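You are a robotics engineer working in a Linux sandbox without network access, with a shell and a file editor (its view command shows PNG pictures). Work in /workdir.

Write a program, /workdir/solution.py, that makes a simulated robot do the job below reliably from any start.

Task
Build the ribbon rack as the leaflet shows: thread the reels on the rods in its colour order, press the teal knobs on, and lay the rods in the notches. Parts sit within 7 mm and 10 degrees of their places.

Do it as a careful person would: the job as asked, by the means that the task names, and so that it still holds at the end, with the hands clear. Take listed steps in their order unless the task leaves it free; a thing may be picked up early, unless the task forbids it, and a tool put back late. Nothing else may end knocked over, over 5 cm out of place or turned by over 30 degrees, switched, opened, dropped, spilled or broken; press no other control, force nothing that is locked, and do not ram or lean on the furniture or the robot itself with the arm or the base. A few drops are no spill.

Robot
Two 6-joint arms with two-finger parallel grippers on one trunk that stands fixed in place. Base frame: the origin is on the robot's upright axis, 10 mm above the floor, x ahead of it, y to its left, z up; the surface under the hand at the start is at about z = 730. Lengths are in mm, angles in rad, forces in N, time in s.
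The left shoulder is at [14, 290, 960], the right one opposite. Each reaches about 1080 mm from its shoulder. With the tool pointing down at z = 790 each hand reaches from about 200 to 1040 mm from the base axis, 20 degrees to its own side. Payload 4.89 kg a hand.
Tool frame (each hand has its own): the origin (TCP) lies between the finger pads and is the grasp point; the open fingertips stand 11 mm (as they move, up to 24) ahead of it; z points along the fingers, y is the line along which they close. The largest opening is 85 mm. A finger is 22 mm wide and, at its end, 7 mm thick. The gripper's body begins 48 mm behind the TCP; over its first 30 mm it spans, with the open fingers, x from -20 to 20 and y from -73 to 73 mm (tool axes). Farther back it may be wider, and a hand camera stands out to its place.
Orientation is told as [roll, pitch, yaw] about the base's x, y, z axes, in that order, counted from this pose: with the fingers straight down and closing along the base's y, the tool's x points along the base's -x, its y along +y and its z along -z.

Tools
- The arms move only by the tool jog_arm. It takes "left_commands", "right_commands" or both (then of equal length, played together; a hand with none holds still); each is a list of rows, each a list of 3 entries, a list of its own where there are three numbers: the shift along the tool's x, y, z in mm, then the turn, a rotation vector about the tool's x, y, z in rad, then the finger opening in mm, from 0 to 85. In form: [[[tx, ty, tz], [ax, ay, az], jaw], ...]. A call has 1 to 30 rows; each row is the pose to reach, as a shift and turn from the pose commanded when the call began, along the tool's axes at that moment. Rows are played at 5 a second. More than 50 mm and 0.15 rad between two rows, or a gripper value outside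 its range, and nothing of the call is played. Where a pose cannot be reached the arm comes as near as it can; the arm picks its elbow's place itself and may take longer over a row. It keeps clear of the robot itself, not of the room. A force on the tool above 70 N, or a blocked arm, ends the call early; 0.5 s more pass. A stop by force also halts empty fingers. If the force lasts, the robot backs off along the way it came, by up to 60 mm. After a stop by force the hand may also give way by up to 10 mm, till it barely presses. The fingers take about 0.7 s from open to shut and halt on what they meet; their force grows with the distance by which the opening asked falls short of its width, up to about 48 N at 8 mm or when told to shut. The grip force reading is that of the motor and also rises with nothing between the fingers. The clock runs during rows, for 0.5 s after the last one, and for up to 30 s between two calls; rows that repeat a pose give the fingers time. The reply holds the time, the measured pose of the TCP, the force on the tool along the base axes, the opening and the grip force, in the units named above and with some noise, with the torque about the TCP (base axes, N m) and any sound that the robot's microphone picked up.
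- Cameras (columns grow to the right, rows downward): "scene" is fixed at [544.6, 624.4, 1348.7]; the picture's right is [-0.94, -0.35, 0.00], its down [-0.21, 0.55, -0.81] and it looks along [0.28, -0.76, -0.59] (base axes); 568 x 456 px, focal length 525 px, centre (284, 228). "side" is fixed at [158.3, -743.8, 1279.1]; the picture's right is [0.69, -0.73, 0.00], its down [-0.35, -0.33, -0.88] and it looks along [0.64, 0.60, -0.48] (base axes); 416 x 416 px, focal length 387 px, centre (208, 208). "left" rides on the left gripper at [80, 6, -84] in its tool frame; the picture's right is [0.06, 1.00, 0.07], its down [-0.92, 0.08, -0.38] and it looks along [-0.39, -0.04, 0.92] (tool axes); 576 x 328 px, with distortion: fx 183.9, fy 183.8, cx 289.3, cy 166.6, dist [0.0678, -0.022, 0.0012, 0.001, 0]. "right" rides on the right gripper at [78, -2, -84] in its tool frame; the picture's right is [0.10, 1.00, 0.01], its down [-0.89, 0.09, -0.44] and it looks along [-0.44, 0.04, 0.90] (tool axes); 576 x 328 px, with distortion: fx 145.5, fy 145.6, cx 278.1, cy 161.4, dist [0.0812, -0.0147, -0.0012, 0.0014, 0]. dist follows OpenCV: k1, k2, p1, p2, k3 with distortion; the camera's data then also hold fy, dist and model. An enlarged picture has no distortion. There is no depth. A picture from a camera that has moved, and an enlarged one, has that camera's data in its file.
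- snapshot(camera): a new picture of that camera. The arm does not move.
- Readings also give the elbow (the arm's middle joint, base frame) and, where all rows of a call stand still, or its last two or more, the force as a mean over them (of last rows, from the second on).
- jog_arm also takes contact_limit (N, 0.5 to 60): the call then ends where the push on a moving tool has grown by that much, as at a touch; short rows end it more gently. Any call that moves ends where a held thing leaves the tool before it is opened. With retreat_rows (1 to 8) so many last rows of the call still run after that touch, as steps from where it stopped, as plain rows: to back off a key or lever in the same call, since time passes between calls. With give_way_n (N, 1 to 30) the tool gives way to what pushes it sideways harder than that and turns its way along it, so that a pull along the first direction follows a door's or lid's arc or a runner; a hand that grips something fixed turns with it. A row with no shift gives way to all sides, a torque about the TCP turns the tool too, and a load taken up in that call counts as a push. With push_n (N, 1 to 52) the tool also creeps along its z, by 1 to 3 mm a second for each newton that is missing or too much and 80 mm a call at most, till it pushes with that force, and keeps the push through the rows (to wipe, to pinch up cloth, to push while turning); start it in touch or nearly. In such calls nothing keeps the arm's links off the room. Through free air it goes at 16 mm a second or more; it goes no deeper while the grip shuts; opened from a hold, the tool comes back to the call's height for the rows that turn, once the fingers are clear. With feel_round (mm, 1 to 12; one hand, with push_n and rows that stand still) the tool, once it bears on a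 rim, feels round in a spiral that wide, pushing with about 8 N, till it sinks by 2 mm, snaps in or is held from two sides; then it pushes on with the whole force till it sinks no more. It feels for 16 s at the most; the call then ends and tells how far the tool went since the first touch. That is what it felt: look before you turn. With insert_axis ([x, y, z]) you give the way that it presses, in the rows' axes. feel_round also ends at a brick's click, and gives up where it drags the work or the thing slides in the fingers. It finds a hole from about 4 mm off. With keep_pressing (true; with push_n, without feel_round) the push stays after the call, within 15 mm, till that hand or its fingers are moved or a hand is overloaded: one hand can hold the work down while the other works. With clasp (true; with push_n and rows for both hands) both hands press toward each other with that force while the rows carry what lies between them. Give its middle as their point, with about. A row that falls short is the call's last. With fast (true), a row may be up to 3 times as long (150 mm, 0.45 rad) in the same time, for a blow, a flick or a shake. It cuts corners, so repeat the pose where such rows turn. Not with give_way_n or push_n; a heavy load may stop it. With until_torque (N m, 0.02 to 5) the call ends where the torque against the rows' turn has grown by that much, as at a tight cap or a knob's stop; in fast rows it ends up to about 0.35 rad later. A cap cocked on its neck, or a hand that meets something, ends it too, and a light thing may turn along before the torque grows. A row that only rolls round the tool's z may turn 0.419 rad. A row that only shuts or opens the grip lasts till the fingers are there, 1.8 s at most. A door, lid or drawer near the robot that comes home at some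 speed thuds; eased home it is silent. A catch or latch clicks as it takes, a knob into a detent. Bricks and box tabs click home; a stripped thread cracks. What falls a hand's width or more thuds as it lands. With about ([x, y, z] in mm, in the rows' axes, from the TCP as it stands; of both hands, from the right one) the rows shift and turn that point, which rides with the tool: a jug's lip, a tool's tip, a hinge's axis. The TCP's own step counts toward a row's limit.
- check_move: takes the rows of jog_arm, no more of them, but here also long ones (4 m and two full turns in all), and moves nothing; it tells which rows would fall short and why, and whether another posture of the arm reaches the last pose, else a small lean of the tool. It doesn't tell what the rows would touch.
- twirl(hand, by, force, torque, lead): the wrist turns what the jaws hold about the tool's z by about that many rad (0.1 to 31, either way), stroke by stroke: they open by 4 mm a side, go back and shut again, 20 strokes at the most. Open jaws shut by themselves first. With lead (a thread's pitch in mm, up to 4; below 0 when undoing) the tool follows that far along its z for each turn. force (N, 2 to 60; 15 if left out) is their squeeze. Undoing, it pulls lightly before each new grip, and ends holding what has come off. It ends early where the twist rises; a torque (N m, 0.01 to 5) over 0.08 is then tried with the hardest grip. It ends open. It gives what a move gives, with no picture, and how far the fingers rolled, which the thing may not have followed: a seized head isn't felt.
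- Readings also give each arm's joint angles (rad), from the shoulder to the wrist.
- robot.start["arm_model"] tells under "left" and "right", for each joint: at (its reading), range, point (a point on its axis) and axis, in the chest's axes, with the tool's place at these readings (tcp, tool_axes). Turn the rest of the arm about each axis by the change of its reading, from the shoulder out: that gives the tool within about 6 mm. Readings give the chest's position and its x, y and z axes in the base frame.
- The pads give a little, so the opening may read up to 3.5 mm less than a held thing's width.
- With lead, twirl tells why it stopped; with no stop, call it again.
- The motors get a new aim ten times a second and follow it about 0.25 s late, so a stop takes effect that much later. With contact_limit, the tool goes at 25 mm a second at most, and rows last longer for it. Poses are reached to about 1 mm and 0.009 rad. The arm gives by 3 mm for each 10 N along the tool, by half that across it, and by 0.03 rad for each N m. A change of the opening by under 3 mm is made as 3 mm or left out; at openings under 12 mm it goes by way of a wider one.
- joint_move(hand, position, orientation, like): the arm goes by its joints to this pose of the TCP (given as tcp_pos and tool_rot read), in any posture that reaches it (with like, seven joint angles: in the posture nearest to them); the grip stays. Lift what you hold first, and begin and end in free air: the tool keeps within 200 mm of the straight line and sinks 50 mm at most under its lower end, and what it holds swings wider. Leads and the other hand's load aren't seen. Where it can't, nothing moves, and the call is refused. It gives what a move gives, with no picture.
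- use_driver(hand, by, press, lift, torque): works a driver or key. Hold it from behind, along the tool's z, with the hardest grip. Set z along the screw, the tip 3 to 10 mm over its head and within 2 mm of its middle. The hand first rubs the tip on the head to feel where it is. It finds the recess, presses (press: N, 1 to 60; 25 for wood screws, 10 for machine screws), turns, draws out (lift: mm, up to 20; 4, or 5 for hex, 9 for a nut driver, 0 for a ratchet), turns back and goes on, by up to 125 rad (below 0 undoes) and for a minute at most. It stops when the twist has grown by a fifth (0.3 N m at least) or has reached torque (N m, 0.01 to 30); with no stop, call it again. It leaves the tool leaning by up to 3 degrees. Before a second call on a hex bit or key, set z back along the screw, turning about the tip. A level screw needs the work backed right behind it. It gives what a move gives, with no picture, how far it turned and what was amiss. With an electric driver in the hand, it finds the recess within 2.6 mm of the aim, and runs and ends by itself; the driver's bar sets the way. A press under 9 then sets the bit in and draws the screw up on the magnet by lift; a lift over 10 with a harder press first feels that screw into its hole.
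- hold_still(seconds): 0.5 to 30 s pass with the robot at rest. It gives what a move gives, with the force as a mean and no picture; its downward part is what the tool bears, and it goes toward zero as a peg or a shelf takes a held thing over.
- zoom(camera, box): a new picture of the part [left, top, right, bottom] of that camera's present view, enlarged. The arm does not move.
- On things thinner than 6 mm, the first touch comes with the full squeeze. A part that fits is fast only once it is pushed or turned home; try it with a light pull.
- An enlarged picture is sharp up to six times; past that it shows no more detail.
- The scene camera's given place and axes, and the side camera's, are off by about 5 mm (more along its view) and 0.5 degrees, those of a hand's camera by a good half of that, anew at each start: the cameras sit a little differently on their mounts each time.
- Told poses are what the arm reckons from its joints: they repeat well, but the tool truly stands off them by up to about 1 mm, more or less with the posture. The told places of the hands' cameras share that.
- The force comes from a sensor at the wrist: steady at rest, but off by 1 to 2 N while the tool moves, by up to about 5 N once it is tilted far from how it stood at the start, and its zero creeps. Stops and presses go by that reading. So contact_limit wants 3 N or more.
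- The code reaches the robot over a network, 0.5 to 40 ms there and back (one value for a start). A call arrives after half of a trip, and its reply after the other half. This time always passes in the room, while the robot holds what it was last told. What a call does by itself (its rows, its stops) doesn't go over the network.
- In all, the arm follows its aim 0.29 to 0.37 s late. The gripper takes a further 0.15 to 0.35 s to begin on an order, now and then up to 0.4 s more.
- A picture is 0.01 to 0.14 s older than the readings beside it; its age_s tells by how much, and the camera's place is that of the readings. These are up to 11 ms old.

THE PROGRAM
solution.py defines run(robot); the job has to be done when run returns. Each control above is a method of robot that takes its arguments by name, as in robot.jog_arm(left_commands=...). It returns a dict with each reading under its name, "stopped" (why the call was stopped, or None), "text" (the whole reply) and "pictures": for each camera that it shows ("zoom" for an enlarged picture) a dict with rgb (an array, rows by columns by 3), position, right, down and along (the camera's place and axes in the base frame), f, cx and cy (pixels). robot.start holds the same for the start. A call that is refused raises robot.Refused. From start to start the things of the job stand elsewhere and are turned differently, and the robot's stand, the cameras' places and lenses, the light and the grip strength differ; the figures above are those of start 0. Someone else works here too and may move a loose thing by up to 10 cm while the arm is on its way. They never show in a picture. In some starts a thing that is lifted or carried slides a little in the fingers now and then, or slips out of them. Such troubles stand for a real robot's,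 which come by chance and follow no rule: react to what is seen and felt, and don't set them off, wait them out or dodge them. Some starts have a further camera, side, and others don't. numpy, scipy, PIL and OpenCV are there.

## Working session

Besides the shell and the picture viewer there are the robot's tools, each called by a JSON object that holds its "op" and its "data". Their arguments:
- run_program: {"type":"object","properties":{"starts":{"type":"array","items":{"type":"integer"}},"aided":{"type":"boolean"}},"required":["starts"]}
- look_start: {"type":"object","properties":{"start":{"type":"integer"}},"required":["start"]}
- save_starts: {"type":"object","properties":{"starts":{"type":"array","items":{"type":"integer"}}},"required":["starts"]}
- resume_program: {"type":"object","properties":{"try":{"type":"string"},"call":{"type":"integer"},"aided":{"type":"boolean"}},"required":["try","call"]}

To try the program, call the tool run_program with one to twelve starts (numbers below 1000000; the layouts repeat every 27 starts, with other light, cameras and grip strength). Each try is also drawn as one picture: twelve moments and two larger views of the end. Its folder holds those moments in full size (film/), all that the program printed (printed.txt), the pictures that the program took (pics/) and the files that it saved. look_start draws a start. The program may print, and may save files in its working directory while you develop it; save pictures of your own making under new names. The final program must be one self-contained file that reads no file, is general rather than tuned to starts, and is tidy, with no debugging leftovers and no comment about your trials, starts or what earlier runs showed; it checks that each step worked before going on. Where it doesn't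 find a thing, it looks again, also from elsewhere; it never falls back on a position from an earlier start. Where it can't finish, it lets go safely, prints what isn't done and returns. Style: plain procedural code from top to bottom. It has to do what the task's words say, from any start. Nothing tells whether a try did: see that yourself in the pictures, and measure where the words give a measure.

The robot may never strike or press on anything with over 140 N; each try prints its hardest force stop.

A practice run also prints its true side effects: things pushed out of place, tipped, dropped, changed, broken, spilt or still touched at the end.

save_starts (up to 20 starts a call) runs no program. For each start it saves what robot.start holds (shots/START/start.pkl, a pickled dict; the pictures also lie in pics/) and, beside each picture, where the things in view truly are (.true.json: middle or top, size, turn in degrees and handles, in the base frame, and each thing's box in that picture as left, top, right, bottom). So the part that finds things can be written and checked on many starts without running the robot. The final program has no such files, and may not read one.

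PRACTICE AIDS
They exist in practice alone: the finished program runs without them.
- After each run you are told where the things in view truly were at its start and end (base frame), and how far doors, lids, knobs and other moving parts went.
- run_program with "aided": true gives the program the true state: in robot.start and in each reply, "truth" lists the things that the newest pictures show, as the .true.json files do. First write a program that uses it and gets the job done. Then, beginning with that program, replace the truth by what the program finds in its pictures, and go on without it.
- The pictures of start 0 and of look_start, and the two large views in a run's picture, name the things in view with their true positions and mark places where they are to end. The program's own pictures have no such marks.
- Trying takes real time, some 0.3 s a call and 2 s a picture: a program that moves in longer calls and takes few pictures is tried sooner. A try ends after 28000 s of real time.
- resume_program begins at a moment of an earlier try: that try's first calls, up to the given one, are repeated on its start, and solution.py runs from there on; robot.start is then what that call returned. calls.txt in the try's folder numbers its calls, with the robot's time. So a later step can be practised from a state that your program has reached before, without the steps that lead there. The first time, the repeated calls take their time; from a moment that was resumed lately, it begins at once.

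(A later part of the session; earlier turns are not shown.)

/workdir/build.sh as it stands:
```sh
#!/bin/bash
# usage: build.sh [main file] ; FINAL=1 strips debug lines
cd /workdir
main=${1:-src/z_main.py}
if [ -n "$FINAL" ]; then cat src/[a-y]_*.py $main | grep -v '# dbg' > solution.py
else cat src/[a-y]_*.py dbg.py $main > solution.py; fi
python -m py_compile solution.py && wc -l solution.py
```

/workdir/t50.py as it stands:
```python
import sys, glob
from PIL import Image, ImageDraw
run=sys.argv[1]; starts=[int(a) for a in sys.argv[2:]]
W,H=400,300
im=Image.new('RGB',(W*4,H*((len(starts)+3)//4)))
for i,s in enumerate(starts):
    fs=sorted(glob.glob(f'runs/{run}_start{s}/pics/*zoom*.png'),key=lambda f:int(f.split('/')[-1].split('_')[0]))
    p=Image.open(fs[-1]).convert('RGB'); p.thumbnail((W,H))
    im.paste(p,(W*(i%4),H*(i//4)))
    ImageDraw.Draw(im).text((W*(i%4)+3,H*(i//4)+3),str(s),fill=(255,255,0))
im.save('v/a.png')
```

{"op": "run_program", "data": {"starts": [134,80,53,51,118], "aided": true}}

```text
start 134: the program ran to its end; ended at 753 s after 480 calls; force stops 0; side effects: none; picture: runs/050_start134/film.png
truly, at the start (base frame, mm): ribbon rack base middle [670.0, -143.0, 741.0], turned -5.0 degrees; rack side middle [757.0, 124.0, 792.0], turned 85.0 degrees; reel rod middle [790.0, 213.0, 813.0], turned 134.0 degrees; pink twine reel middle [758.0, -18.0, 741.0], turned -35.0 degrees; yellow twine reel middle [606.0, -330.0, 749.0], turned -50.0 degrees; green twine reel middle [531.0, 258.0, 749.0], turned -170.0 degrees; blue twine reel middle [551.0, -306.0, 749.0], turned -83.0 degrees; purple twine reel middle [497.0, 34.0, 749.0], turned -151.0 degrees; red twine reel middle [558.0, -499.0, 749.0], turned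 145.0 degrees; rack side middle [714.0, -441.0, 792.0], turned 75.0 degrees; reel rod middle [673.0, -446.0, 813.0], turned 85.0 degrees; blue ribbon reel middle [673.0, 215.0, 749.0], turned -107.0 degrees; red ribbon reel middle [636.0, 97.0, 749.0], turned -9.0 degrees; yellow ribbon reel middle [571.0, -381.0, 749.0], turned 154.0 degrees; purple ribbon reel middle [491.0, 180.0, 749.0], turned -2.0 degrees; pink ribbon reel middle [425.0, -333.0, 741.0], turned -2.0 degrees
truly, at the end (base frame, mm): ribbon rack base middle [671.0, -144.0, 741.0], turned -5.0 degrees; rack side middle [607.0, -138.0, 787.0], turned 85.0 degrees; reel rod middle [665.0, -107.0, 823.0], turned -95.0 degrees; pink twine reel middle [621.0, -175.0, 788.0], turned 85.0 degrees; yellow twine reel middle [638.0, -176.0, 788.0], turned -95.0 degrees; green twine reel middle [656.0, -178.0, 788.0], turned 85.0 degrees; blue twine reel middle [673.0, -179.0, 788.0], turned -95.0 degrees; purple twine reel middle [691.0, -181.0, 788.0], turned 85.0 degrees; red twine reel middle [709.0, -182.0, 788.0], turned -95.0 degrees; rack side middle [734.0, -149.0, 787.0], turned 85.0 degrees; reel rod middle [658.0, -178.0, 789.0], turned 85.0 degrees; blue ribbon reel middle [628.0, -104.0, 822.0], turned 85.0 degrees; red ribbon reel middle [646.0, -106.0, 822.0], turned -95.0 degrees; yellow ribbon reel middle [667.0, -108.0, 822.0], turned 86.0 degrees; purple ribbon reel middle [684.0, -109.0, 822.0], turned -95.0 degrees; pink ribbon reel middle [702.0, -110.0, 822.0], turned -95.0 degrees
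Trouble: the blue ribbon reel is not where it was expected
The ribbon rack is built.

start 80: the program ran to its end; ended at 732 s after 462 calls; force stops 0; side effects: none; picture: runs/050_start80/film.png
truly, at the start (base frame, mm): ribbon rack base middle [670.0, -143.0, 741.0], turned -5.0 degrees; rack side middle [757.0, 124.0, 792.0], turned 85.0 degrees; reel rod middle [790.0, 213.0, 813.0], turned 134.0 degrees; pink twine reel middle [758.0, -18.0, 741.0], turned -35.0 degrees; yellow twine reel middle [606.0, -330.0, 749.0], turned -50.0 degrees; green twine reel middle [531.0, 258.0, 749.0], turned -170.0 degrees; blue twine reel middle [551.0, -306.0, 749.0], turned -83.0 degrees; purple twine reel middle [497.0, 34.0, 749.0], turned -151.0 degrees; red twine reel middle [558.0, -499.0, 749.0], turned 145.0 degrees; rack side middle [714.0, -441.0, 792.0], turned 75.0 degrees; reel rod middle [673.0, -446.0, 813.0], turned 85.0 degrees; blue ribbon reel middle [673.0, 215.0, 749.0], turned -107.0 degrees; red ribbon reel middle [636.0, 97.0, 749.0], turned -9.0 degrees; yellow ribbon reel middle [571.0, -381.0, 749.0], turned 154.0 degrees; purple ribbon reel middle [491.0, 180.0, 749.0], turned -2.0 degrees; pink ribbon reel middle [425.0, -333.0, 741.0], turned -2.0 degrees
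truly, at the end (base frame, mm): ribbon rack base middle [671.0, -143.0, 741.0], turned -5.0 degrees; rack side middle [607.0, -138.0, 787.0], turned 86.0 degrees; reel rod middle [664.0, -108.0, 823.0], turned -95.0 degrees; pink twine reel middle [624.0, -175.0, 788.0], turned 86.0 degrees; yellow twine reel middle [641.0, -176.0, 788.0], turned -94.0 degrees; green twine reel middle [659.0, -177.0, 788.0], turned 86.0 degrees; blue twine reel middle [676.0, -179.0, 788.0], turned -94.0 degrees; purple twine reel middle [694.0, -180.0, 788.0], turned 86.0 degrees; red twine reel middle [712.0, -182.0, 788.0], turned -95.0 degrees; rack side middle [734.0, -148.0, 787.0], turned 86.0 degrees; reel rod middle [661.0, -178.0, 789.0], turned 86.0 degrees; blue ribbon reel middle [627.0, -105.0, 822.0], turned 85.0 degrees; red ribbon reel middle [645.0, -106.0, 822.0], turned -95.0 degrees; yellow ribbon reel middle [666.0, -108.0, 822.0], turned 86.0 degrees; purple ribbon reel middle [684.0, -109.0, 822.0], turned -95.0 degrees; pink ribbon reel middle [701.0, -110.0, 822.0], turned -95.0 degrees
The ribbon rack is built.

start 53: the program ran to its end; ended at 836 s after 514 calls; force stops 0; side effects: none; picture: runs/050_start53/film.png
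truly, at the start (base frame, mm): ribbon rack base middle [670.0, -143.0, 741.0], turned -5.0 degrees; rack side middle [757.0, 124.0, 792.0], turned 85.0 degrees; reel rod middle [790.0, 213.0, 813.0], turned 134.0 degrees; pink twine reel middle [758.0, -18.0, 741.0], turned -35.0 degrees; yellow twine reel middle [606.0, -330.0, 749.0], turned -50.0 degrees; green twine reel middle [531.0, 258.0, 749.0], turned -170.0 degrees; blue twine reel middle [551.0, -306.0, 749.0], turned -83.0 degrees; purple twine reel middle [497.0, 34.0, 749.0], turned -151.0 degrees; red twine reel middle [558.0, -499.0, 749.0], turned 145.0 degrees; rack side middle [714.0, -441.0, 792.0], turned 75.0 degrees; reel rod middle [673.0, -446.0, 813.0], turned 85.0 degrees; blue ribbon reel middle [673.0, 215.0, 749.0], turned -107.0 degrees; red ribbon reel middle [636.0, 97.0, 749.0], turned -9.0 degrees; yellow ribbon reel middle [571.0, -381.0, 749.0], turned 154.0 degrees; purple ribbon reel middle [491.0, 180.0, 749.0], turned -2.0 degrees; pink ribbon reel middle [425.0, -333.0, 741.0], turned -2.0 degrees
truly, at the end (base frame, mm): ribbon rack base middle [670.0, -143.0, 741.0], turned -5.0 degrees; rack side middle [606.0, -138.0, 787.0], turned 85.0 degrees; reel rod middle [665.0, -108.0, 823.0], turned 85.0 degrees; pink twine reel middle [622.0, -175.0, 788.0], turned 85.0 degrees; yellow twine reel middle [639.0, -177.0, 788.0], turned -94.0 degrees; green twine reel middle [657.0, -178.0, 788.0], turned 86.0 degrees; blue twine reel middle [675.0, -179.0, 788.0], turned -94.0 degrees; purple twine reel middle [692.0, -181.0, 788.0], turned 86.0 degrees; red twine reel middle [710.0, -182.0, 788.0], turned 87.0 degrees; rack side middle [734.0, -148.0, 787.0], turned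 85.0 degrees; reel rod middle [659.0, -178.0, 789.0], turned 85.0 degrees; blue ribbon reel middle [628.0, -105.0, 822.0], turned -95.0 degrees; red ribbon reel middle [645.0, -106.0, 822.0], turned -94.0 degrees; yellow ribbon reel middle [665.0, -108.0, 822.0], turned 85.0 degrees; purple ribbon reel middle [684.0, -109.0, 822.0], turned -95.0 degrees; pink ribbon reel middle [702.0, -111.0, 822.0], turned 85.0 degrees
Trouble: the twine rod slipped out of the fingers
The ribbon rack is built.

start 51: the program ran to its end; ended at 739 s after 460 calls; force stops 0; side effects: none; picture: runs/050_start51/film.png
truly, at the start (base frame, mm): ribbon rack base middle [653.0, -89.0, 757.0], turned -81.0 degrees; rack side middle [747.0, 181.0, 806.0], turned 85.0 degrees; reel rod middle [775.0, 132.0, 827.0], turned 142.0 degrees; pink twine reel middle [678.0, 129.0, 764.0], turned 42.0 degrees; yellow twine reel middle [483.0, -490.0, 760.0], turned 76.0 degrees; green twine reel middle [684.0, 245.0, 764.0], turned 98.0 degrees; blue twine reel middle [485.0, -251.0, 764.0], turned 42.0 degrees; purple twine reel middle [589.0, 45.0, 757.0], turned -58.0 degrees; red twine reel middle [628.0, -272.0, 764.0], turned -94.0 degrees; rack side middle [724.0, -407.0, 806.0], turned 77.0 degrees; reel rod middle [580.0, -354.0, 827.0], turned -162.0 degrees; blue ribbon reel middle [749.0, -218.0, 757.0], turned -142.0 degrees; red ribbon reel middle [683.0, 317.0, 762.0], turned 126.0 degrees; yellow ribbon reel middle [776.0, -391.0, 763.0], turned 87.0 degrees; purple ribbon reel middle [457.0, 187.0, 761.0], turned 151.0 degrees; pink ribbon reel middle [596.0, 185.0, 764.0], turned 90.0 degrees
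truly, at the end (base frame, mm): ribbon rack base middle [656.0, -92.0, 757.0], turned -81.0 degrees; rack side middle [645.0, -30.0, 801.0], turned 9.0 degrees; reel rod middle [620.0, -90.0, 803.0], turned -171.0 degrees; pink twine reel middle [614.0, -54.0, 802.0], turned 9.0 degrees; yellow twine reel middle [617.0, -71.0, 802.0], turned 9.0 degrees; green twine reel middle [620.0, -88.0, 802.0], turned -171.0 degrees; blue twine reel middle [622.0, -105.0, 802.0], turned -171.0 degrees; purple twine reel middle [625.0, -122.0, 802.0], turned 9.0 degrees; red twine reel middle [628.0, -138.0, 802.0], turned 9.0 degrees; rack side middle [665.0, -153.0, 801.0], turned 9.0 degrees; reel rod middle [688.0, -77.0, 836.0], turned 9.0 degrees; blue ribbon reel middle [682.0, -42.0, 835.0], turned 9.0 degrees; red ribbon reel middle [685.0, -59.0, 835.0], turned 9.0 degrees; yellow ribbon reel middle [688.0, -76.0, 835.0], turned -171.0 degrees; purple ribbon reel middle [691.0, -96.0, 835.0], turned -171.0 degrees; pink ribbon reel middle [694.0, -113.0, 835.0], turned 9.0 degrees
The ribbon rack is built.

start 118: the program ran to its end; ended at 797 s after 541 calls; force stops 0; side effects: none; picture: runs/050_start118/film.png
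truly, at the start (base frame, mm): ribbon rack base middle [771.0, 52.0, 748.0], turned 12.0 degrees; rack side middle [876.0, 353.0, 800.0], turned 96.0 degrees; reel rod middle [762.0, 276.0, 822.0], turned -17.0 degrees; pink twine reel middle [936.0, 380.0, 753.0], turned -148.0 degrees; yellow twine reel middle [920.0, -296.0, 756.0], turned -67.0 degrees; green twine reel middle [842.0, -291.0, 756.0], turned -34.0 degrees; blue twine reel middle [661.0, 229.0, 756.0], turned 53.0 degrees; purple twine reel middle [781.0, 398.0, 756.0], turned -108.0 degrees; red twine reel middle [736.0, -154.0, 756.0], turned -141.0 degrees; rack side middle [902.0, -190.0, 800.0], turned 97.0 degrees; reel rod middle [773.0, -196.0, 822.0], turned 106.0 degrees; blue ribbon reel middle [624.0, -199.0, 756.0], turned -161.0 degrees; red ribbon reel middle [600.0, 406.0, 756.0], turned -67.0 degrees; yellow ribbon reel middle [943.0, -181.0, 756.0], turned -149.0 degrees; purple ribbon reel middle [677.0, 452.0, 756.0], turned -109.0 degrees; pink ribbon reel middle [635.0, -128.0, 756.0], turned 99.0 degrees
truly, at the end (base frame, mm): ribbon rack base middle [772.0, 52.0, 748.0], turned 12.0 degrees; rack side middle [836.0, 66.0, 795.0], turned 102.0 degrees; reel rod middle [756.0, 85.0, 832.0], turned 102.0 degrees; pink twine reel middle [735.0, 7.0, 796.0], turned -78.0 degrees; yellow twine reel middle [753.0, 11.0, 796.0], turned 102.0 degrees; green twine reel middle [771.0, 14.0, 796.0], turned 102.0 degrees; blue twine reel middle [788.0, 18.0, 796.0], turned 102.0 degrees; purple twine reel middle [807.0, 22.0, 796.0], turned -78.0 degrees; red twine reel middle [825.0, 26.0, 796.0], turned -78.0 degrees; rack side middle [708.0, 39.0, 795.0], turned 102.0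 degrees; reel rod middle [772.0, 15.0, 797.0], turned -78.0 degrees; blue ribbon reel middle [719.0, 77.0, 831.0], turned 102.0 degrees; red ribbon reel middle [736.0, 81.0, 831.0], turned 102.0 degrees; yellow ribbon reel middle [754.0, 84.0, 831.0], turned 102.0 degrees; purple ribbon reel middle [775.0, 89.0, 831.0], turned -78.0 degrees; pink ribbon reel middle [793.0, 93.0, 831.0], turned -78.0 degrees
The ribbon rack is built.
```

```bash
cd /workdir && ls -d runs/05* && for s in 134 80 53 51 118; do echo == $s; awk '/STEP lay_rod \(.twine/{f=1} f' runs/050_start$s/log.txt | grep -E "place base|  in |TROUBLE|take|stock" | cut -c1-140; done
cp -r src src_050 && FINAL=1 ./build.sh && cp solution.py final_051.py && diff final_048.py solution.py; grep -nE "dbg|open\(|pickle|truth|note\(|keep\(" solution.py; md5sum solution.py
```

```text
runs/050_start118
runs/050_start134
runs/050_start51
runs/050_start53
runs/050_start80
== 134
 717.6 take twine rod right 12.94 [487.81 -63.99 730.97] 0.0 60.0
 738.7   place base 0.95 [-1.13  0.54 -0.05]
 745.9   in [-0.89  0.57  0.17] [0. 0. 0.] [1.1, 0.6, -1.1]
 749.0   place base 0.95 [ 0.04 -0.1  -0.04]
== 80
 695.1 take twine rod right 12.95 [486.87 -64.33 731.31] 0.0 60.0
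 717.8   place base 0.92 [-0.24  0.61 -0.02]
 725.1   in [0.1  0.32 0.7 ] [0. 0. 0.] [0.7, 0.4, 0.3]
 728.3   place base 0.93 [-0.73  0.38  0.12]
== 53
 797.4 take twine rod right 12.67 [679.1   40.05 740.09] 0.0 60.0
 819.4   place base 0.95 [ 0.14  0.11 -0.03]
 829.0   in [-0.05 -0.77  0.32] [0. 0. 0.] [0.8, 0.1, 1.6]
 832.2   place base 0.93 [-0.15 -0.36  0.02]
== 51
 700.8 take twine rod right 12.79 [490.57 -56.48 746.61] 0.0 -70.0
 723.3   place base 0.74 [0.26 1.08 0.08]
 730.7   in [-0.49 -0.21  2.6 ] [0. 0. 0.] [0.4, 1.1, 1.6]
 733.8   place base 0.82 [ 0.3  -0.49  0.06]
== 118
 746.8 take twine rod left 32.03 [639.52 -41.34 739.26] 0.0 -83.0
 778.6   place base 0.83 [-0.07  0.05 -0.06]
 786.2   in [-0.19 -0.67 -0.41] [0. 0. 0.] [-0.4, 0.2, 0.3]
 789.4   place base 0.81 [ 0.17 -0.22 -0.02]
1767 solution.py
57,58c57,58
< # The share of a loaded rod's edges that is in sight when little more than its knob shows.
< KNOB_SHARE = 0.14
---
> # The share of its edges that is in sight of a loaded rod seen from its end, or of the rack under both rods.
> SMALL_SHARE = 0.14
62a63
> RACK_EDGES = SHAPES["base"]["loops"] + [np.add(loop, slot) for slot in SLOTS for loop in SHAPES["side"]["loops"]]
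1299,1300c1300,1301
<     if thing.get("knob"):
<         freedoms["least_seen"] = KNOB_SHARE
---
>     if thing.get("knob") or thing.get("has_sides"):
>         freedoms["least_seen"] = SMALL_SHARE
1349c1350
<         found = best_fit(sags, [view], shift=3, rise=3, tilt=0.05, least_seen=KNOB_SHARE)
---
>         found = best_fit(sags, [view], shift=3, rise=3, tilt=0.05, least_seen=SMALL_SHARE)
1602a1604
>     """Put a side into a slot. Once both are in, the base is known by their edges too, as the rods will hide its own."""
1614a1617,1618
>     if slot == SLOTS[-1]:
>         base.update(has_sides=True, shape=dict(base["shape"], loops=RACK_EDGES, play=0.3))
d4ad858512a9d8205e10ac6338bd3580  solution.py
```

{"op": "run_program", "data": {"starts": [138,139,140,141,142,143,144,145,146,147,148,149]}}

```text
start 138: the program ran to its end; ended at 710 s after 461 calls; force stops 0; side effects: none; picture: runs/051_start138/film.png
truly, at the start (base frame, mm): ribbon rack base middle [720.0, 6.0, 747.0], turned 55.0 degrees; rack side middle [742.0, 310.0, 795.0], turned 106.0 degrees; reel rod middle [870.0, 395.0, 749.0], turned -80.0 degrees; pink twine reel middle [619.0, -195.0, 755.0], turned 151.0 degrees; yellow twine reel middle [586.0, 275.0, 755.0], turned 103.0 degrees; green twine reel middle [542.0, 159.0, 755.0], turned 97.0 degrees; blue twine reel middle [839.0, -318.0, 755.0], turned -35.0 degrees; purple twine reel middle [754.0, -341.0, 755.0], turned 112.0 degrees; red twine reel middle [651.0, 328.0, 755.0], turned -157.0 degrees; rack side middle [790.0, -224.0, 795.0], turned 113.0 degrees; reel rod middle [766.0, -279.0, 816.0], turned -79.0 degrees; blue ribbon reel middle [591.0, -290.0, 755.0], turned 33.0 degrees; red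 ribbon reel middle [620.0, 409.0, 752.0], turned -70.0 degrees; yellow ribbon reel middle [621.0, -393.0, 755.0], turned 162.0 degrees; purple ribbon reel middle [755.0, 158.0, 747.0], turned 21.0 degrees; pink ribbon reel middle [562.0, -156.0, 747.0], turned -90.0 degrees
truly, at the end (base frame, mm): ribbon rack base middle [720.0, 5.0, 747.0], turned 55.0 degrees; rack side middle [754.0, 56.0, 791.0], turned 145.0 degrees; reel rod middle [744.0, -19.0, 793.0], turned 145.0 degrees; pink twine reel middle [724.0, -47.0, 792.0], turned -35.0 degrees; yellow twine reel middle [734.0, -34.0, 792.0], turned -35.0 degrees; green twine reel middle [743.0, -20.0, 792.0], turned -35.0 degrees; blue twine reel middle [752.0, -6.0, 792.0], turned 145.0 degrees; purple twine reel middle [762.0, 7.0, 792.0], turned -35.0 degrees; red twine reel middle [771.0, 21.0, 792.0], turned 145.0 degrees; rack side middle [685.0, -44.0, 791.0], turned 146.0 degrees; reel rod middle [688.0, 18.0, 825.0], turned 146.0 degrees; blue ribbon reel middle [668.0, -11.0, 824.0], turned -34.0 degrees; red ribbon reel middle [677.0, 3.0, 824.0], turned 146.0 degrees; yellow ribbon reel middle [688.0, 19.0, 824.0], turned -35.0 degrees; purple ribbon reel middle [698.0, 33.0, 824.0], turned -34.0 degrees; pink ribbon reel middle [707.0, 47.0, 824.0], turned 146.0 degrees
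The ribbon rack is built.

start 139: the program ran to its end; ended at 741 s after 473 calls; force stops 0; side effects: none; picture: runs/051_start139/film.png
truly, at the start (base frame, mm): ribbon rack base middle [780.0, -92.0, 742.0], turned 133.0 degrees; rack side middle [940.0, 169.0, 792.0], turned 81.0 degrees; reel rod middle [823.0, 192.0, 814.0], turned 138.0 degrees; pink twine reel middle [694.0, 324.0, 749.0], turned 108.0 degrees; yellow twine reel middle [731.0, 124.0, 749.0], turned -125.0 degrees; green twine reel middle [831.0, -437.0, 749.0], turned 57.0 degrees; blue twine reel middle [687.0, -312.0, 749.0], turned -78.0 degrees; purple twine reel middle [893.0, 296.0, 749.0], turned -40.0 degrees; red twine reel middle [657.0, -485.0, 749.0], turned 25.0 degrees; rack side middle [883.0, -339.0, 792.0], turned 102.0 degrees; reel rod middle [742.0, -252.0, 814.0], turned 42.0 degrees; blue ribbon reel middle [714.0, -473.0, 749.0], turned -150.0 degrees; red ribbon reel middle [676.0, 192.0, 749.0], turned 20.0 degrees; yellow ribbon reel middle [691.0, -378.0, 749.0], turned -118.0 degrees; purple ribbon reel middle [790.0, 301.0, 749.0], turned 153.0 degrees; pink ribbon reel middle [608.0, -288.0, 749.0], turned 78.0 degrees
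truly, at the end (base frame, mm): ribbon rack base middle [780.0, -93.0, 742.0], turned 133.0 degrees; rack side middle [736.0, -46.0, 788.0], turned -137.0 degrees; reel rod middle [811.0, -74.0, 789.0], turned 43.0 degrees; pink twine reel middle [836.0, -101.0, 788.0], turned 43.0 degrees; yellow twine reel middle [824.0, -88.0, 788.0], turned -137.0 degrees; green twine reel middle [812.0, -76.0, 788.0], turned 43.0 degrees; blue twine reel middle [800.0, -63.0, 788.0], turned -137.0 degrees; purple twine reel middle [788.0, -50.0, 788.0], turned -137.0 degrees; red twine reel middle [776.0, -37.0, 788.0], turned 43.0 degrees; rack side middle [823.0, -139.0, 788.0], turned -137.0 degrees; reel rod middle [760.0, -122.0, 823.0], turned 43.0 degrees; blue ribbon reel middle [786.0, -149.0, 822.0], turned -137.0 degrees; red ribbon reel middle [774.0, -136.0, 822.0], turned -137.0 degrees; yellow ribbon reel middle [762.0, -123.0, 822.0], turned -137.0 degrees; purple ribbon reel middle [747.0, -108.0, 822.0], turned 43.0 degrees; pink ribbon reel middle [735.0, -95.0, 822.0], turned 43.0 degrees
The ribbon rack is built.

start 140: the program ran to its end; ended at 734 s after 475 calls; force stops 0; side effects: none; picture: runs/051_start140/film.png
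truly, at the start (base frame, mm): ribbon rack base middle [708.0, -68.0, 755.0], turned -70.0 degrees; rack side middle [834.0, 175.0, 804.0], turned 90.0 degrees; reel rod middle [838.0, 66.0, 826.0], turned -112.0 degrees; pink twine reel middle [707.0, 321.0, 755.0], turned -1.0 degrees; yellow twine reel middle [799.0, -492.0, 763.0], turned -76.0 degrees; green twine reel middle [690.0, -475.0, 763.0], turned -167.0 degrees; blue twine reel middle [583.0, -413.0, 763.0], turned 1.0 degrees; purple twine reel middle [548.0, 199.0, 759.0], turned -95.0 degrees; red twine reel middle [693.0, 271.0, 763.0], turned -21.0 degrees; rack side middle [814.0, -394.0, 804.0], turned 76.0 degrees; reel rod middle [725.0, -220.0, 818.0], turned -113.0 degrees; blue ribbon reel middle [637.0, 168.0, 763.0], turned 96.0 degrees; red ribbon reel middle [762.0, -441.0, 763.0], turned -78.0 degrees; yellow ribbon reel middle [539.0, -266.0, 755.0], turned 71.0 degrees; purple ribbon reel middle [581.0, 128.0, 763.0], turned 76.0 degrees; pink ribbon reel middle [794.0, 259.0, 763.0], turned 154.0 degrees
truly, at the end (base frame, mm): ribbon rack base middle [708.0, -67.0, 755.0], turned -70.0 degrees; rack side middle [687.0, -8.0, 800.0], turned 20.0 degrees; reel rod middle [737.0, -47.0, 835.0], turned -160.0 degrees; pink twine reel middle [661.0, -38.0, 801.0], turned 20.0 degrees; yellow twine reel middle [667.0, -54.0, 801.0], turned 20.0 degrees; green twine reel middle [673.0, -70.0, 801.0], turned 20.0 degrees; blue twine reel middle [679.0, -87.0, 801.0], turned -160.0 degrees; purple twine reel middle [685.0, -103.0, 801.0], turned 20.0 degrees; red twine reel middle [691.0, -119.0, 801.0], turned 20.0 degrees; rack side middle [730.0, -126.0, 800.0], turned 20.0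 degrees; reel rod middle [674.0, -72.0, 802.0], turned 20.0 degrees; blue ribbon reel middle [725.0, -13.0, 834.0], turned 20.0 degrees; red ribbon reel middle [731.0, -29.0, 834.0], turned 20.0 degrees; yellow ribbon reel middle [738.0, -49.0, 834.0], turned 20.0 degrees; purple ribbon reel middle [744.0, -65.0, 834.0], turned 20.0 degrees; pink ribbon reel middle [750.0, -81.0, 834.0], turned 20.0 degrees
Trouble: the yellow twine reel is not where it was expected
The ribbon rack is built.

start 141: the program ran to its end; ended at 820 s after 532 calls; force stops 0; side effects: none; picture: runs/051_start141/film.png
truly, at the start (base frame, mm): ribbon rack base middle [768.0, -36.0, 753.0], turned -85.0 degrees; rack side middle [902.0, 188.0, 803.0], turned 75.0 degrees; reel rod middle [665.0, 74.0, 817.0], turned -96.0 degrees; pink twine reel middle [747.0, 327.0, 761.0], turned -27.0 degrees; yellow twine reel middle [871.0, -435.0, 761.0], turned -6.0 degrees; green twine reel middle [887.0, 79.0, 761.0], turned -66.0 degrees; blue twine reel middle [745.0, -336.0, 761.0], turned -3.0 degrees; purple twine reel middle [638.0, 206.0, 761.0], turned 143.0 degrees; red twine reel middle [949.0, -352.0, 758.0], turned 59.0 degrees; rack side middle [893.0, -327.0, 803.0], turned 94.0 degrees; reel rod middle [846.0, -506.0, 817.0], turned 2.0 degrees; blue ribbon reel middle [607.0, -323.0, 759.0], turned 101.0 degrees; red ribbon reel middle [832.0, -269.0, 761.0], turned -68.0 degrees; yellow ribbon reel middle [843.0, 259.0, 761.0], turned 44.0 degrees; purple ribbon reel middle [736.0, 238.0, 761.0], turned -13.0 degrees; pink ribbon reel middle [758.0, 142.0, 761.0], turned -173.0 degrees
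truly, at the end (base frame, mm): ribbon rack base middle [769.0, -37.0, 753.0], turned -85.0 degrees; rack side middle [763.0, 27.0, 799.0], turned 5.0 degrees; reel rod middle [802.0, -26.0, 834.0], turned -175.0 degrees; pink twine reel middle [729.0, 4.0, 799.0], turned 5.0 degrees; yellow twine reel middle [731.0, -13.0, 799.0], turned -175.0 degrees; green twine reel middle [732.0, -31.0, 799.0], turned 5.0 degrees; blue twine reel middle [733.0, -48.0, 799.0], turned -175.0 degrees; purple twine reel middle [735.0, -65.0, 799.0], turned -175.0 degrees; red twine reel middle [737.0, -83.0, 799.0], turned -175.0 degrees; rack side middle [774.0, -100.0, 799.0], turned 5.0 degrees; reel rod middle [732.0, -32.0, 800.0], turned -175.0 degrees; blue ribbon reel middle [799.0, 11.0, 833.0], turned 5.0 degrees; red ribbon reel middle [800.0, -6.0, 833.0], turned -175.0 degrees; yellow ribbon reel middle [802.0, -27.0, 833.0], turned 5.0 degrees; purple ribbon reel middle [803.0, -45.0, 833.0], turned -175.0 degrees; pink ribbon reel middle [805.0, -62.0, 833.0], turned -175.0 degrees
Trouble: the second side slipped out of the fingers
Trouble: the red ribbon reel slipped out of the fingers
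The ribbon rack is built.

start 142: the program ran to its end; ended at 806 s after 508 calls; force stops 0; side effects: none; picture: runs/051_start142/film.png
truly, at the start (base frame, mm): ribbon rack base middle [648.0, 71.0, 752.0], turned 120.0 degrees; rack side middle [736.0, 325.0, 803.0], turned 98.0 degrees; reel rod middle [675.0, 359.0, 824.0], turned -95.0 degrees; pink twine reel middle [520.0, 65.0, 752.0], turned 11.0 degrees; yellow twine reel middle [559.0, 290.0, 760.0], turned -141.0 degrees; green twine reel middle [476.0, 392.0, 760.0], turned -63.0 degrees; blue twine reel middle [501.0, -376.0, 756.0], turned 80.0 degrees; purple twine reel middle [614.0, -333.0, 760.0], turned -72.0 degrees; red twine reel middle [737.0, -368.0, 752.0], turned -174.0 degrees; rack side middle [781.0, -219.0, 803.0], turned 95.0 degrees; reel rod middle [693.0, -22.0, 764.0], turned -4.0 degrees; blue ribbon reel middle [603.0, -117.0, 760.0], turned -54.0 degrees; red ribbon reel middle [491.0, 257.0, 760.0], turned -125.0 degrees; yellow ribbon reel middle [675.0, 414.0, 760.0], turned 142.0 degrees; purple ribbon reel middle [706.0, -316.0, 760.0], turned 108.0 degrees; pink ribbon reel middle [644.0, -203.0, 760.0], turned 15.0 degrees
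truly, at the end (base frame, mm): ribbon rack base middle [648.0, 72.0, 752.0], turned 119.0 degrees; rack side middle [617.0, 127.0, 798.0], turned -151.0 degrees; reel rod middle [622.0, 46.0, 834.0], turned -150.0 degrees; pink twine reel middle [701.0, 50.0, 799.0], turned 30.0 degrees; yellow twine reel middle [693.0, 65.0, 799.0], turned -150.0 degrees; green twine reel middle [684.0, 80.0, 799.0], turned 30.0 degrees; blue twine reel middle [675.0, 95.0, 799.0], turned -151.0 degrees; purple twine reel middle [667.0, 111.0, 799.0], turned 30.0 degrees; red twine reel middle [658.0, 126.0, 799.0], turned 30.0 degrees; rack side middle [680.0, 16.0, 798.0], turned -150.0 degrees; reel rod middle [683.0, 82.0, 800.0], turned 30.0 degrees; blue ribbon reel middle [640.0, 14.0, 833.0], turned -150.0 degrees; red ribbon reel middle [632.0, 30.0, 833.0], turned -150.0 degrees; yellow ribbon reel middle [621.0, 48.0, 833.0], turned 30.0 degrees; purple ribbon reel middle [612.0, 63.0, 833.0], turned -151.0 degrees; pink ribbon reel middle [603.0, 79.0, 833.0], turned 30.0 degrees
Trouble: the blue ribbon reel slipped out of the fingers
Trouble: the blue twine reel is not where it was expected
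The ribbon rack is built.

start 143: the program ran to its end; ended at 762 s after 476 calls; force stops 0; side effects: none; picture: runs/051_start143/film.png
truly, at the start (base frame, mm): ribbon rack base middle [712.0, 107.0, 739.0], turned -91.0 degrees; rack side middle [795.0, 394.0, 790.0], turned 88.0 degrees; reel rod middle [658.0, 392.0, 811.0], turned -22.0 degrees; pink twine reel middle [770.0, -65.0, 747.0], turned -35.0 degrees; yellow twine reel middle [615.0, -16.0, 739.0], turned -2.0 degrees; green twine reel middle [756.0, 332.0, 747.0], turned 43.0 degrees; blue twine reel middle [530.0, 481.0, 747.0], turned 4.0 degrees; purple twine reel middle [541.0, 263.0, 739.0], turned -27.0 degrees; red twine reel middle [700.0, -13.0, 743.0], turned -67.0 degrees; rack side middle [832.0, -113.0, 790.0], turned 108.0 degrees; reel rod middle [875.0, -188.0, 811.0], turned 34.0 degrees; blue ribbon reel middle [700.0, -150.0, 747.0], turned 159.0 degrees; red ribbon reel middle [637.0, 320.0, 747.0], turned -125.0 degrees; yellow ribbon reel middle [761.0, -252.0, 747.0], turned 50.0 degrees; purple ribbon reel middle [524.0, 334.0, 747.0], turned 48.0 degrees; pink ribbon reel middle [674.0, 469.0, 747.0], turned -178.0 degrees
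truly, at the end (base frame, mm): ribbon rack base middle [712.0, 107.0, 739.0], turned -92.0 degrees; rack side middle [714.0, 171.0, 785.0], turned -2.0 degrees; reel rod middle [748.0, 116.0, 821.0], turned -1.0 degrees; pink twine reel middle [678.0, 153.0, 786.0], turned -1.0 degrees; yellow twine reel middle [677.0, 135.0, 786.0], turned -1.0 degrees; green twine reel middle [677.0, 118.0, 786.0], turned 178.0 degrees; blue twine reel middle [676.0, 100.0, 786.0], turned -1.0 degrees; purple twine reel middle [676.0, 83.0, 786.0], turned -1.0 degrees; red twine reel middle [675.0, 65.0, 786.0], turned -1.0 degrees; rack side middle [711.0, 44.0, 785.0], turned -2.0 degrees; reel rod middle [677.0, 116.0, 787.0], turned -1.0 degrees; blue ribbon reel middle [749.0, 153.0, 820.0], turned -1.0 degrees; red ribbon reel middle [748.0, 136.0, 820.0], turned -1.0 degrees; yellow ribbon reel middle [748.0, 114.0, 820.0], turned 179.0 degrees; purple ribbon reel middle [747.0, 97.0, 820.0], turned 179.0 degrees; pink ribbon reel middle [747.0, 79.0, 820.0], turned 179.0 degrees
The ribbon rack is built.

start 144: the program ran to its end; ended at 786 s after 501 calls; force stops 0; side effects: none; picture: runs/051_start144/film.png
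truly, at the start (base frame, mm): ribbon rack base middle [600.0, 36.0, 742.0], turned 160.0 degrees; rack side middle [692.0, 328.0, 791.0], turned 105.0 degrees; reel rod middle [522.0, 190.0, 812.0], turned -116.0 degrees; pink twine reel middle [548.0, 299.0, 750.0], turned -68.0 degrees; yellow twine reel middle [470.0, -380.0, 747.0], turned 83.0 degrees; green twine reel middle [446.0, 227.0, 750.0], turned 144.0 degrees; blue twine reel middle [740.0, -124.0, 750.0], turned -146.0 degrees; purple twine reel middle [471.0, 165.0, 750.0], turned -136.0 degrees; red twine reel middle [526.0, -274.0, 750.0], turned 134.0 degrees; rack side middle [737.0, -237.0, 791.0], turned 96.0 degrees; reel rod middle [665.0, -192.0, 812.0], turned 151.0 degrees; blue ribbon reel middle [479.0, -185.0, 750.0], turned 41.0 degrees; red ribbon reel middle [758.0, 350.0, 742.0], turned 159.0 degrees; yellow ribbon reel middle [609.0, -274.0, 750.0], turned -75.0 degrees; purple ribbon reel middle [619.0, 404.0, 750.0], turned -62.0 degrees; pink ribbon reel middle [599.0, -343.0, 750.0], turned -166.0 degrees
truly, at the end (base frame, mm): ribbon rack base middle [601.0, 36.0, 742.0], turned 160.0 degrees; rack side middle [543.0, 57.0, 787.0], turned -110.0 degrees; reel rod middle [620.0, 65.0, 788.0], turned -110.0 degrees; pink twine reel middle [654.0, 53.0, 787.0], turned -110.0 degrees; yellow twine reel middle [638.0, 59.0, 787.0], turned -110.0 degrees; green twine reel middle [622.0, 65.0, 787.0], turned 70.0 degrees; blue twine reel middle [606.0, 71.0, 787.0], turned -110.0 degrees; purple twine reel middle [590.0, 76.0, 787.0], turned -110.0 degrees; red twine reel middle [574.0, 82.0, 787.0], turned 70.0 degrees; rack side middle [660.0, 15.0, 787.0], turned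 -110.0 degrees; reel rod middle [597.0, 1.0, 822.0], turned 70.0 degrees; blue ribbon reel middle [631.0, -12.0, 821.0], turned 70.0 degrees; red ribbon reel middle [615.0, -6.0, 821.0], turned 70.0 degrees; yellow ribbon reel middle [596.0, 1.0, 821.0], turned -110.0 degrees; purple ribbon reel middle [579.0, 7.0, 821.0], turned -110.0 degrees; pink ribbon reel middle [563.0, 13.0, 821.0], turned -110.0 degrees
Trouble: the purple ribbon reel is not where it was expected
The ribbon rack is built.

start 145: the program ran to its end; ended at 812 s after 569 calls; force stops 0; side effects: none; picture: runs/051_start145/film.png
truly, at the start (base frame, mm): ribbon rack base middle [771.0, 53.0, 748.0], turned 12.0 degrees; rack side middle [876.0, 354.0, 800.0], turned 96.0 degrees; reel rod middle [762.0, 276.0, 822.0], turned -17.0 degrees; pink twine reel middle [936.0, 380.0, 753.0], turned -148.0 degrees; yellow twine reel middle [920.0, -296.0, 756.0], turned -67.0 degrees; green twine reel middle [842.0, -291.0, 756.0], turned -34.0 degrees; blue twine reel middle [661.0, 229.0, 756.0], turned 53.0 degrees; purple twine reel middle [781.0, 398.0, 756.0], turned -108.0 degrees; red twine reel middle [736.0, -154.0, 756.0], turned -141.0 degrees; rack side middle [902.0, -190.0, 800.0], turned 97.0 degrees; reel rod middle [773.0, -196.0, 822.0], turned 106.0 degrees; blue ribbon reel middle [624.0, -198.0, 756.0], turned -161.0 degrees; red ribbon reel middle [600.0, 406.0, 756.0], turned -67.0 degrees; yellow ribbon reel middle [943.0, -181.0, 756.0], turned -149.0 degrees; purple ribbon reel middle [677.0, 453.0, 756.0], turned -109.0 degrees; pink ribbon reel middle [635.0, -128.0, 756.0], turned 99.0 degrees
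truly, at the end (base frame, mm): ribbon rack base middle [771.0, 52.0, 748.0], turned 12.0 degrees; rack side middle [835.0, 66.0, 795.0], turned 102.0 degrees; reel rod middle [755.0, 85.0, 832.0], turned 102.0 degrees; pink twine reel middle [735.0, 7.0, 796.0], turned -78.0 degrees; yellow twine reel middle [752.0, 11.0, 796.0], turned 102.0 degrees; green twine reel middle [770.0, 15.0, 796.0], turned 102.0 degrees; blue twine reel middle [787.0, 18.0, 796.0], turned 102.0 degrees; purple twine reel middle [805.0, 23.0, 796.0], turned -78.0 degrees; red twine reel middle [823.0, 26.0, 796.0], turned -78.0 degrees; rack side middle [708.0, 38.0, 795.0], turned 102.0 degrees; reel rod middle [771.0, 15.0, 797.0], turned -78.0 degrees; blue ribbon reel middle [718.0, 76.0, 831.0], turned 102.0 degrees; red ribbon reel middle [736.0, 80.0, 831.0], turned 102.0 degrees; yellow ribbon reel middle [757.0, 85.0, 831.0], turned -78.0 degrees; purple ribbon reel middle [775.0, 88.0, 831.0], turned -78.0 degrees; pink ribbon reel middle [792.0, 92.0, 831.0], turned -78.0 degrees
Trouble: the pink twine reel is not where it was expected
The ribbon rack is built.

start 146: the program ran to its end; ended at 713 s after 452 calls; force stops 0; side effects: none; picture: runs/051_start146/film.png
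truly, at the start (base frame, mm): ribbon rack base middle [694.0, 66.0, 745.0], turned 23.0 degrees; rack side middle [693.0, 344.0, 795.0], turned 106.0 degrees; reel rod middle [443.0, 298.0, 817.0], turned -86.0 degrees; pink twine reel middle [542.0, 297.0, 752.0], turned 85.0 degrees; yellow twine reel middle [480.0, 226.0, 752.0], turned -35.0 degrees; green twine reel middle [559.0, -315.0, 752.0], turned 117.0 degrees; blue twine reel middle [813.0, -244.0, 752.0], turned -140.0 degrees; purple twine reel middle [731.0, -249.0, 752.0], turned 60.0 degrees; red twine reel middle [533.0, 193.0, 752.0], turned 112.0 degrees; rack side middle [775.0, -198.0, 795.0], turned 94.0 degrees; reel rod middle [608.0, -112.0, 817.0], turned 59.0 degrees; blue ribbon reel middle [698.0, -344.0, 749.0], turned 55.0 degrees; red ribbon reel middle [779.0, 337.0, 750.0], turned 117.0 degrees; yellow ribbon reel middle [723.0, -90.0, 752.0], turned -144.0 degrees; purple ribbon reel middle [640.0, 456.0, 752.0], turned 114.0 degrees; pink ribbon reel middle [621.0, -252.0, 752.0], turned -51.0 degrees
truly, at the end (base frame, mm): ribbon rack base middle [694.0, 66.0, 745.0], turned 23.0 degrees; rack side middle [753.0, 90.0, 791.0], turned 113.0 degrees; reel rod middle [672.0, 94.0, 826.0], turned 113.0 degrees; pink twine reel middle [665.0, 16.0, 791.0], turned 113.0 degrees; yellow twine reel middle [682.0, 22.0, 791.0], turned -67.0 degrees; green twine reel middle [698.0, 29.0, 791.0], turned 113.0 degrees; blue twine reel middle [714.0, 36.0, 791.0], turned -67.0 degrees; purple twine reel middle [730.0, 43.0, 791.0], turned 113.0 degrees; red twine reel middle [746.0, 49.0, 791.0], turned 113.0 degrees; rack side middle [635.0, 41.0, 791.0], turned 113.0 degrees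; reel rod middle [700.0, 30.0, 792.0], turned 113.0 degrees; blue ribbon reel middle [638.0, 80.0, 825.0], turned -67.0 degrees; red ribbon reel middle [654.0, 86.0, 825.0], turned -67.0 degrees; yellow ribbon reel middle [674.0, 95.0, 825.0], turned 113.0 degrees; purple ribbon reel middle [690.0, 102.0, 825.0], turned -67.0 degrees; pink ribbon reel middle [706.0, 108.0, 825.0], turned -67.0 degrees
The ribbon rack is built.

start 147: the program ran to its end; ended at 730 s after 451 calls; force stops 0; side effects: none; picture: runs/051_start147/film.png
truly, at the start (base frame, mm): ribbon rack base middle [673.0, 97.0, 752.0], turned -141.0 degrees; rack side middle [794.0, 414.0, 800.0], turned 111.0 degrees; reel rod middle [592.0, 336.0, 821.0], turned 99.0 degrees; pink twine reel middle [549.0, 219.0, 752.0], turned -124.0 degrees; yellow twine reel middle [784.0, -223.0, 759.0], turned -78.0 degrees; green twine reel middle [525.0, 449.0, 756.0], turned -162.0 degrees; blue twine reel middle [671.0, -63.0, 759.0], turned 47.0 degrees; purple twine reel middle [738.0, 512.0, 759.0], turned -149.0 degrees; red twine reel middle [573.0, -250.0, 759.0], turned -89.0 degrees; rack side middle [844.0, -172.0, 800.0], turned 85.0 degrees; reel rod middle [876.0, -113.0, 821.0], turned 76.0 degrees; blue ribbon reel middle [729.0, -274.0, 759.0], turned 43.0 degrees; red ribbon reel middle [633.0, 256.0, 759.0], turned -125.0 degrees; yellow ribbon reel middle [713.0, 276.0, 759.0], turned -139.0 degrees; purple ribbon reel middle [870.0, 368.0, 757.0], turned 158.0 degrees; pink ribbon reel middle [626.0, -124.0, 759.0], turned 70.0 degrees
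truly, at the end (base frame, mm): ribbon rack base middle [673.0, 97.0, 752.0], turned -141.0 degrees; rack side middle [721.0, 136.0, 796.0], turned -51.0 degrees; reel rod middle [701.0, 76.0, 830.0], turned 129.0 degrees; pink twine reel middle [686.0, 150.0, 796.0], turned -51.0 degrees; yellow twine reel middle [673.0, 139.0, 796.0], turned -51.0 degrees; green twine reel middle [660.0, 129.0, 796.0], turned 129.0 degrees; blue twine reel middle [647.0, 118.0, 796.0], turned 129.0 degrees; purple twine reel middle [634.0, 107.0, 796.0], turned 131.0 degrees; red twine reel middle [621.0, 97.0, 796.0], turned 129.0 degrees; rack side middle [626.0, 58.0, 796.0], turned -51.0 degrees; reel rod middle [659.0, 128.0, 797.0], turned 129.0 degrees; blue ribbon reel middle [729.0, 98.0, 829.0], turned -51.0 degrees; red ribbon reel middle [716.0, 88.0, 829.0], turned 129.0 degrees; yellow ribbon reel middle [700.0, 75.0, 829.0], turned 129.0 degrees; purple ribbon reel middle [687.0, 64.0, 829.0], turned 129.0 degrees; pink ribbon reel middle [674.0, 53.0, 829.0], turned 129.0 degrees
The ribbon rack is built.

start 148: the program ran to its end; ended at 726 s after 456 calls; force stops 0; side effects: none; picture: runs/051_start148/film.png
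truly, at the start (base frame, mm): ribbon rack base middle [806.0, -4.0, 739.0], turned 102.0 degrees; rack side middle [852.0, 265.0, 789.0], turned 88.0 degrees; reel rod middle [707.0, 152.0, 811.0], turned 33.0 degrees; pink twine reel middle [677.0, -417.0, 747.0], turned -41.0 degrees; yellow twine reel middle [592.0, 202.0, 747.0], turned 143.0 degrees; green twine reel middle [556.0, 370.0, 739.0], turned 15.0 degrees; blue twine reel middle [722.0, -384.0, 747.0], turned 78.0 degrees; purple twine reel middle [752.0, 215.0, 747.0], turned 64.0 degrees; red twine reel middle [726.0, -194.0, 747.0], turned -143.0 degrees; rack side middle [884.0, -241.0, 789.0], turned 106.0 degrees; reel rod middle [899.0, -145.0, 811.0], turned -43.0 degrees; blue ribbon reel middle [616.0, -290.0, 744.0], turned 78.0 degrees; red ribbon reel middle [778.0, -280.0, 747.0], turned 55.0 degrees; yellow ribbon reel middle [669.0, 211.0, 747.0], turned 46.0 degrees; purple ribbon reel middle [641.0, 386.0, 747.0], turned 81.0 degrees; pink ribbon reel middle [722.0, 372.0, 747.0], turned 159.0 degrees
truly, at the end (base frame, mm): ribbon rack base middle [806.0, -4.0, 739.0], turned 102.0 degrees; rack side middle [792.0, 59.0, 785.0], turned -168.0 degrees; reel rod middle [772.0, -19.0, 821.0], turned -168.0 degrees; pink twine reel middle [849.0, -40.0, 785.0], turned -168.0 degrees; yellow twine reel middle [846.0, -22.0, 786.0], turned 12.0 degrees; green twine reel middle [842.0, -5.0, 785.0], turned -168.0 degrees; blue twine reel middle [838.0, 12.0, 785.0], turned 12.0 degrees; purple twine reel middle [835.0, 29.0, 786.0], turned -168.0 degrees; red twine reel middle [831.0, 46.0, 786.0], turned 12.0 degrees; rack side middle [819.0, -67.0, 785.0], turned -168.0 degrees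; reel rod middle [842.0, -3.0, 787.0], turned -168.0 degrees; blue ribbon reel middle [780.0, -55.0, 820.0], turned 12.0 degrees; red ribbon reel middle [776.0, -38.0, 820.0], turned 12.0 degrees; yellow ribbon reel middle [772.0, -18.0, 820.0], turned 11.0 degrees; purple ribbon reel middle [768.0, 0.0, 820.0], turned -168.0 degrees; pink ribbon reel middle [765.0, 17.0, 820.0], turned 12.0 degrees
The ribbon rack is built.

start 149: the program ran to its end; ended at 750 s after 479 calls; force stops 0; side effects: none; picture: runs/051_start149/film.png
truly, at the start (base frame, mm): ribbon rack base middle [777.0, 79.0, 744.0], turned 118.0 degrees; rack side middle [813.0, 358.0, 795.0], turned 89.0 degrees; reel rod middle [767.0, 384.0, 817.0], turned 71.0 degrees; pink twine reel middle [658.0, 221.0, 748.0], turned 92.0 degrees; yellow twine reel middle [609.0, -71.0, 749.0], turned -127.0 degrees; green twine reel middle [525.0, 467.0, 750.0], turned -122.0 degrees; blue twine reel middle [575.0, 315.0, 752.0], turned -2.0 degrees; purple twine reel middle [660.0, -116.0, 752.0], turned -107.0 degrees; red twine reel middle [869.0, -83.0, 752.0], turned -16.0 degrees; rack side middle [843.0, -155.0, 795.0], turned 104.0 degrees; reel rod middle [782.0, -75.0, 817.0], turned 44.0 degrees; blue ribbon reel middle [602.0, -346.0, 750.0], turned 178.0 degrees; red ribbon reel middle [732.0, 269.0, 752.0], turned -161.0 degrees; yellow ribbon reel middle [797.0, -322.0, 744.0], turned -13.0 degrees; purple ribbon reel middle [615.0, -165.0, 752.0], turned -160.0 degrees; pink ribbon reel middle [687.0, 323.0, 752.0], turned 160.0 degrees
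truly, at the end (base frame, mm): ribbon rack base middle [777.0, 78.0, 744.0], turned 118.0 degrees; rack side middle [747.0, 135.0, 791.0], turned -152.0 degrees; reel rod middle [750.0, 54.0, 827.0], turned 28.0 degrees; pink twine reel middle [830.0, 56.0, 792.0], turned 28.0 degrees; yellow twine reel middle [821.0, 72.0, 792.0], turned 28.0 degrees; green twine reel middle [813.0, 87.0, 792.0], turned 28.0 degrees; blue twine reel middle [805.0, 103.0, 792.0], turned -152.0 degrees; purple twine reel middle [796.0, 119.0, 792.0], turned -152.0 degrees; red twine reel middle [788.0, 134.0, 792.0], turned -152.0 degrees; rack side middle [808.0, 22.0, 791.0], turned -152.0 degrees; reel rod middle [812.0, 89.0, 793.0], turned -152.0 degrees; blue ribbon reel middle [768.0, 21.0, 826.0], turned -152.0 degrees; red ribbon reel middle [760.0, 37.0, 826.0], turned -152.0 degrees; yellow ribbon reel middle [749.0, 56.0, 826.0], turned 28.0 degrees; purple ribbon reel middle [741.0, 71.0, 826.0], turned -152.0 degrees; pink ribbon reel middle [732.0, 87.0, 826.0], turned -152.0 degrees
Trouble: the yellow ribbon reel is not where it was expected
The ribbon rack is built.
```

```bash
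cd /workdir
md5sum solution.py final_051.py runs/051_start149/solution.py
python t50.py 051 138 139 140 141 142 143 144 145 146 147 148 149
python - <<'EOF'
import glob
from PIL import Image, ImageDraw
im=Image.new('RGB',(500*4,400*3))
for i,s in enumerate(range(138,150)):
    p=Image.open(sorted(glob.glob(f'/workdir/runs/051_start{s}/film/11_*'))[0]).convert('RGB').crop((70,0,570,400))
    im.paste(p,(500*(i%4),400*(i//4))); ImageDraw.Draw(im).text((500*(i%4)+3,400*(i//4)+3),str(s),fill=(255,255,0))
im.save('/workdir/v/b.png')
EOF
```

```text
d4ad858512a9d8205e10ac6338bd3580  solution.py
d4ad858512a9d8205e10ac6338bd3580  final_051.py
d4ad858512a9d8205e10ac6338bd3580  runs/051_start149/solution.py
```

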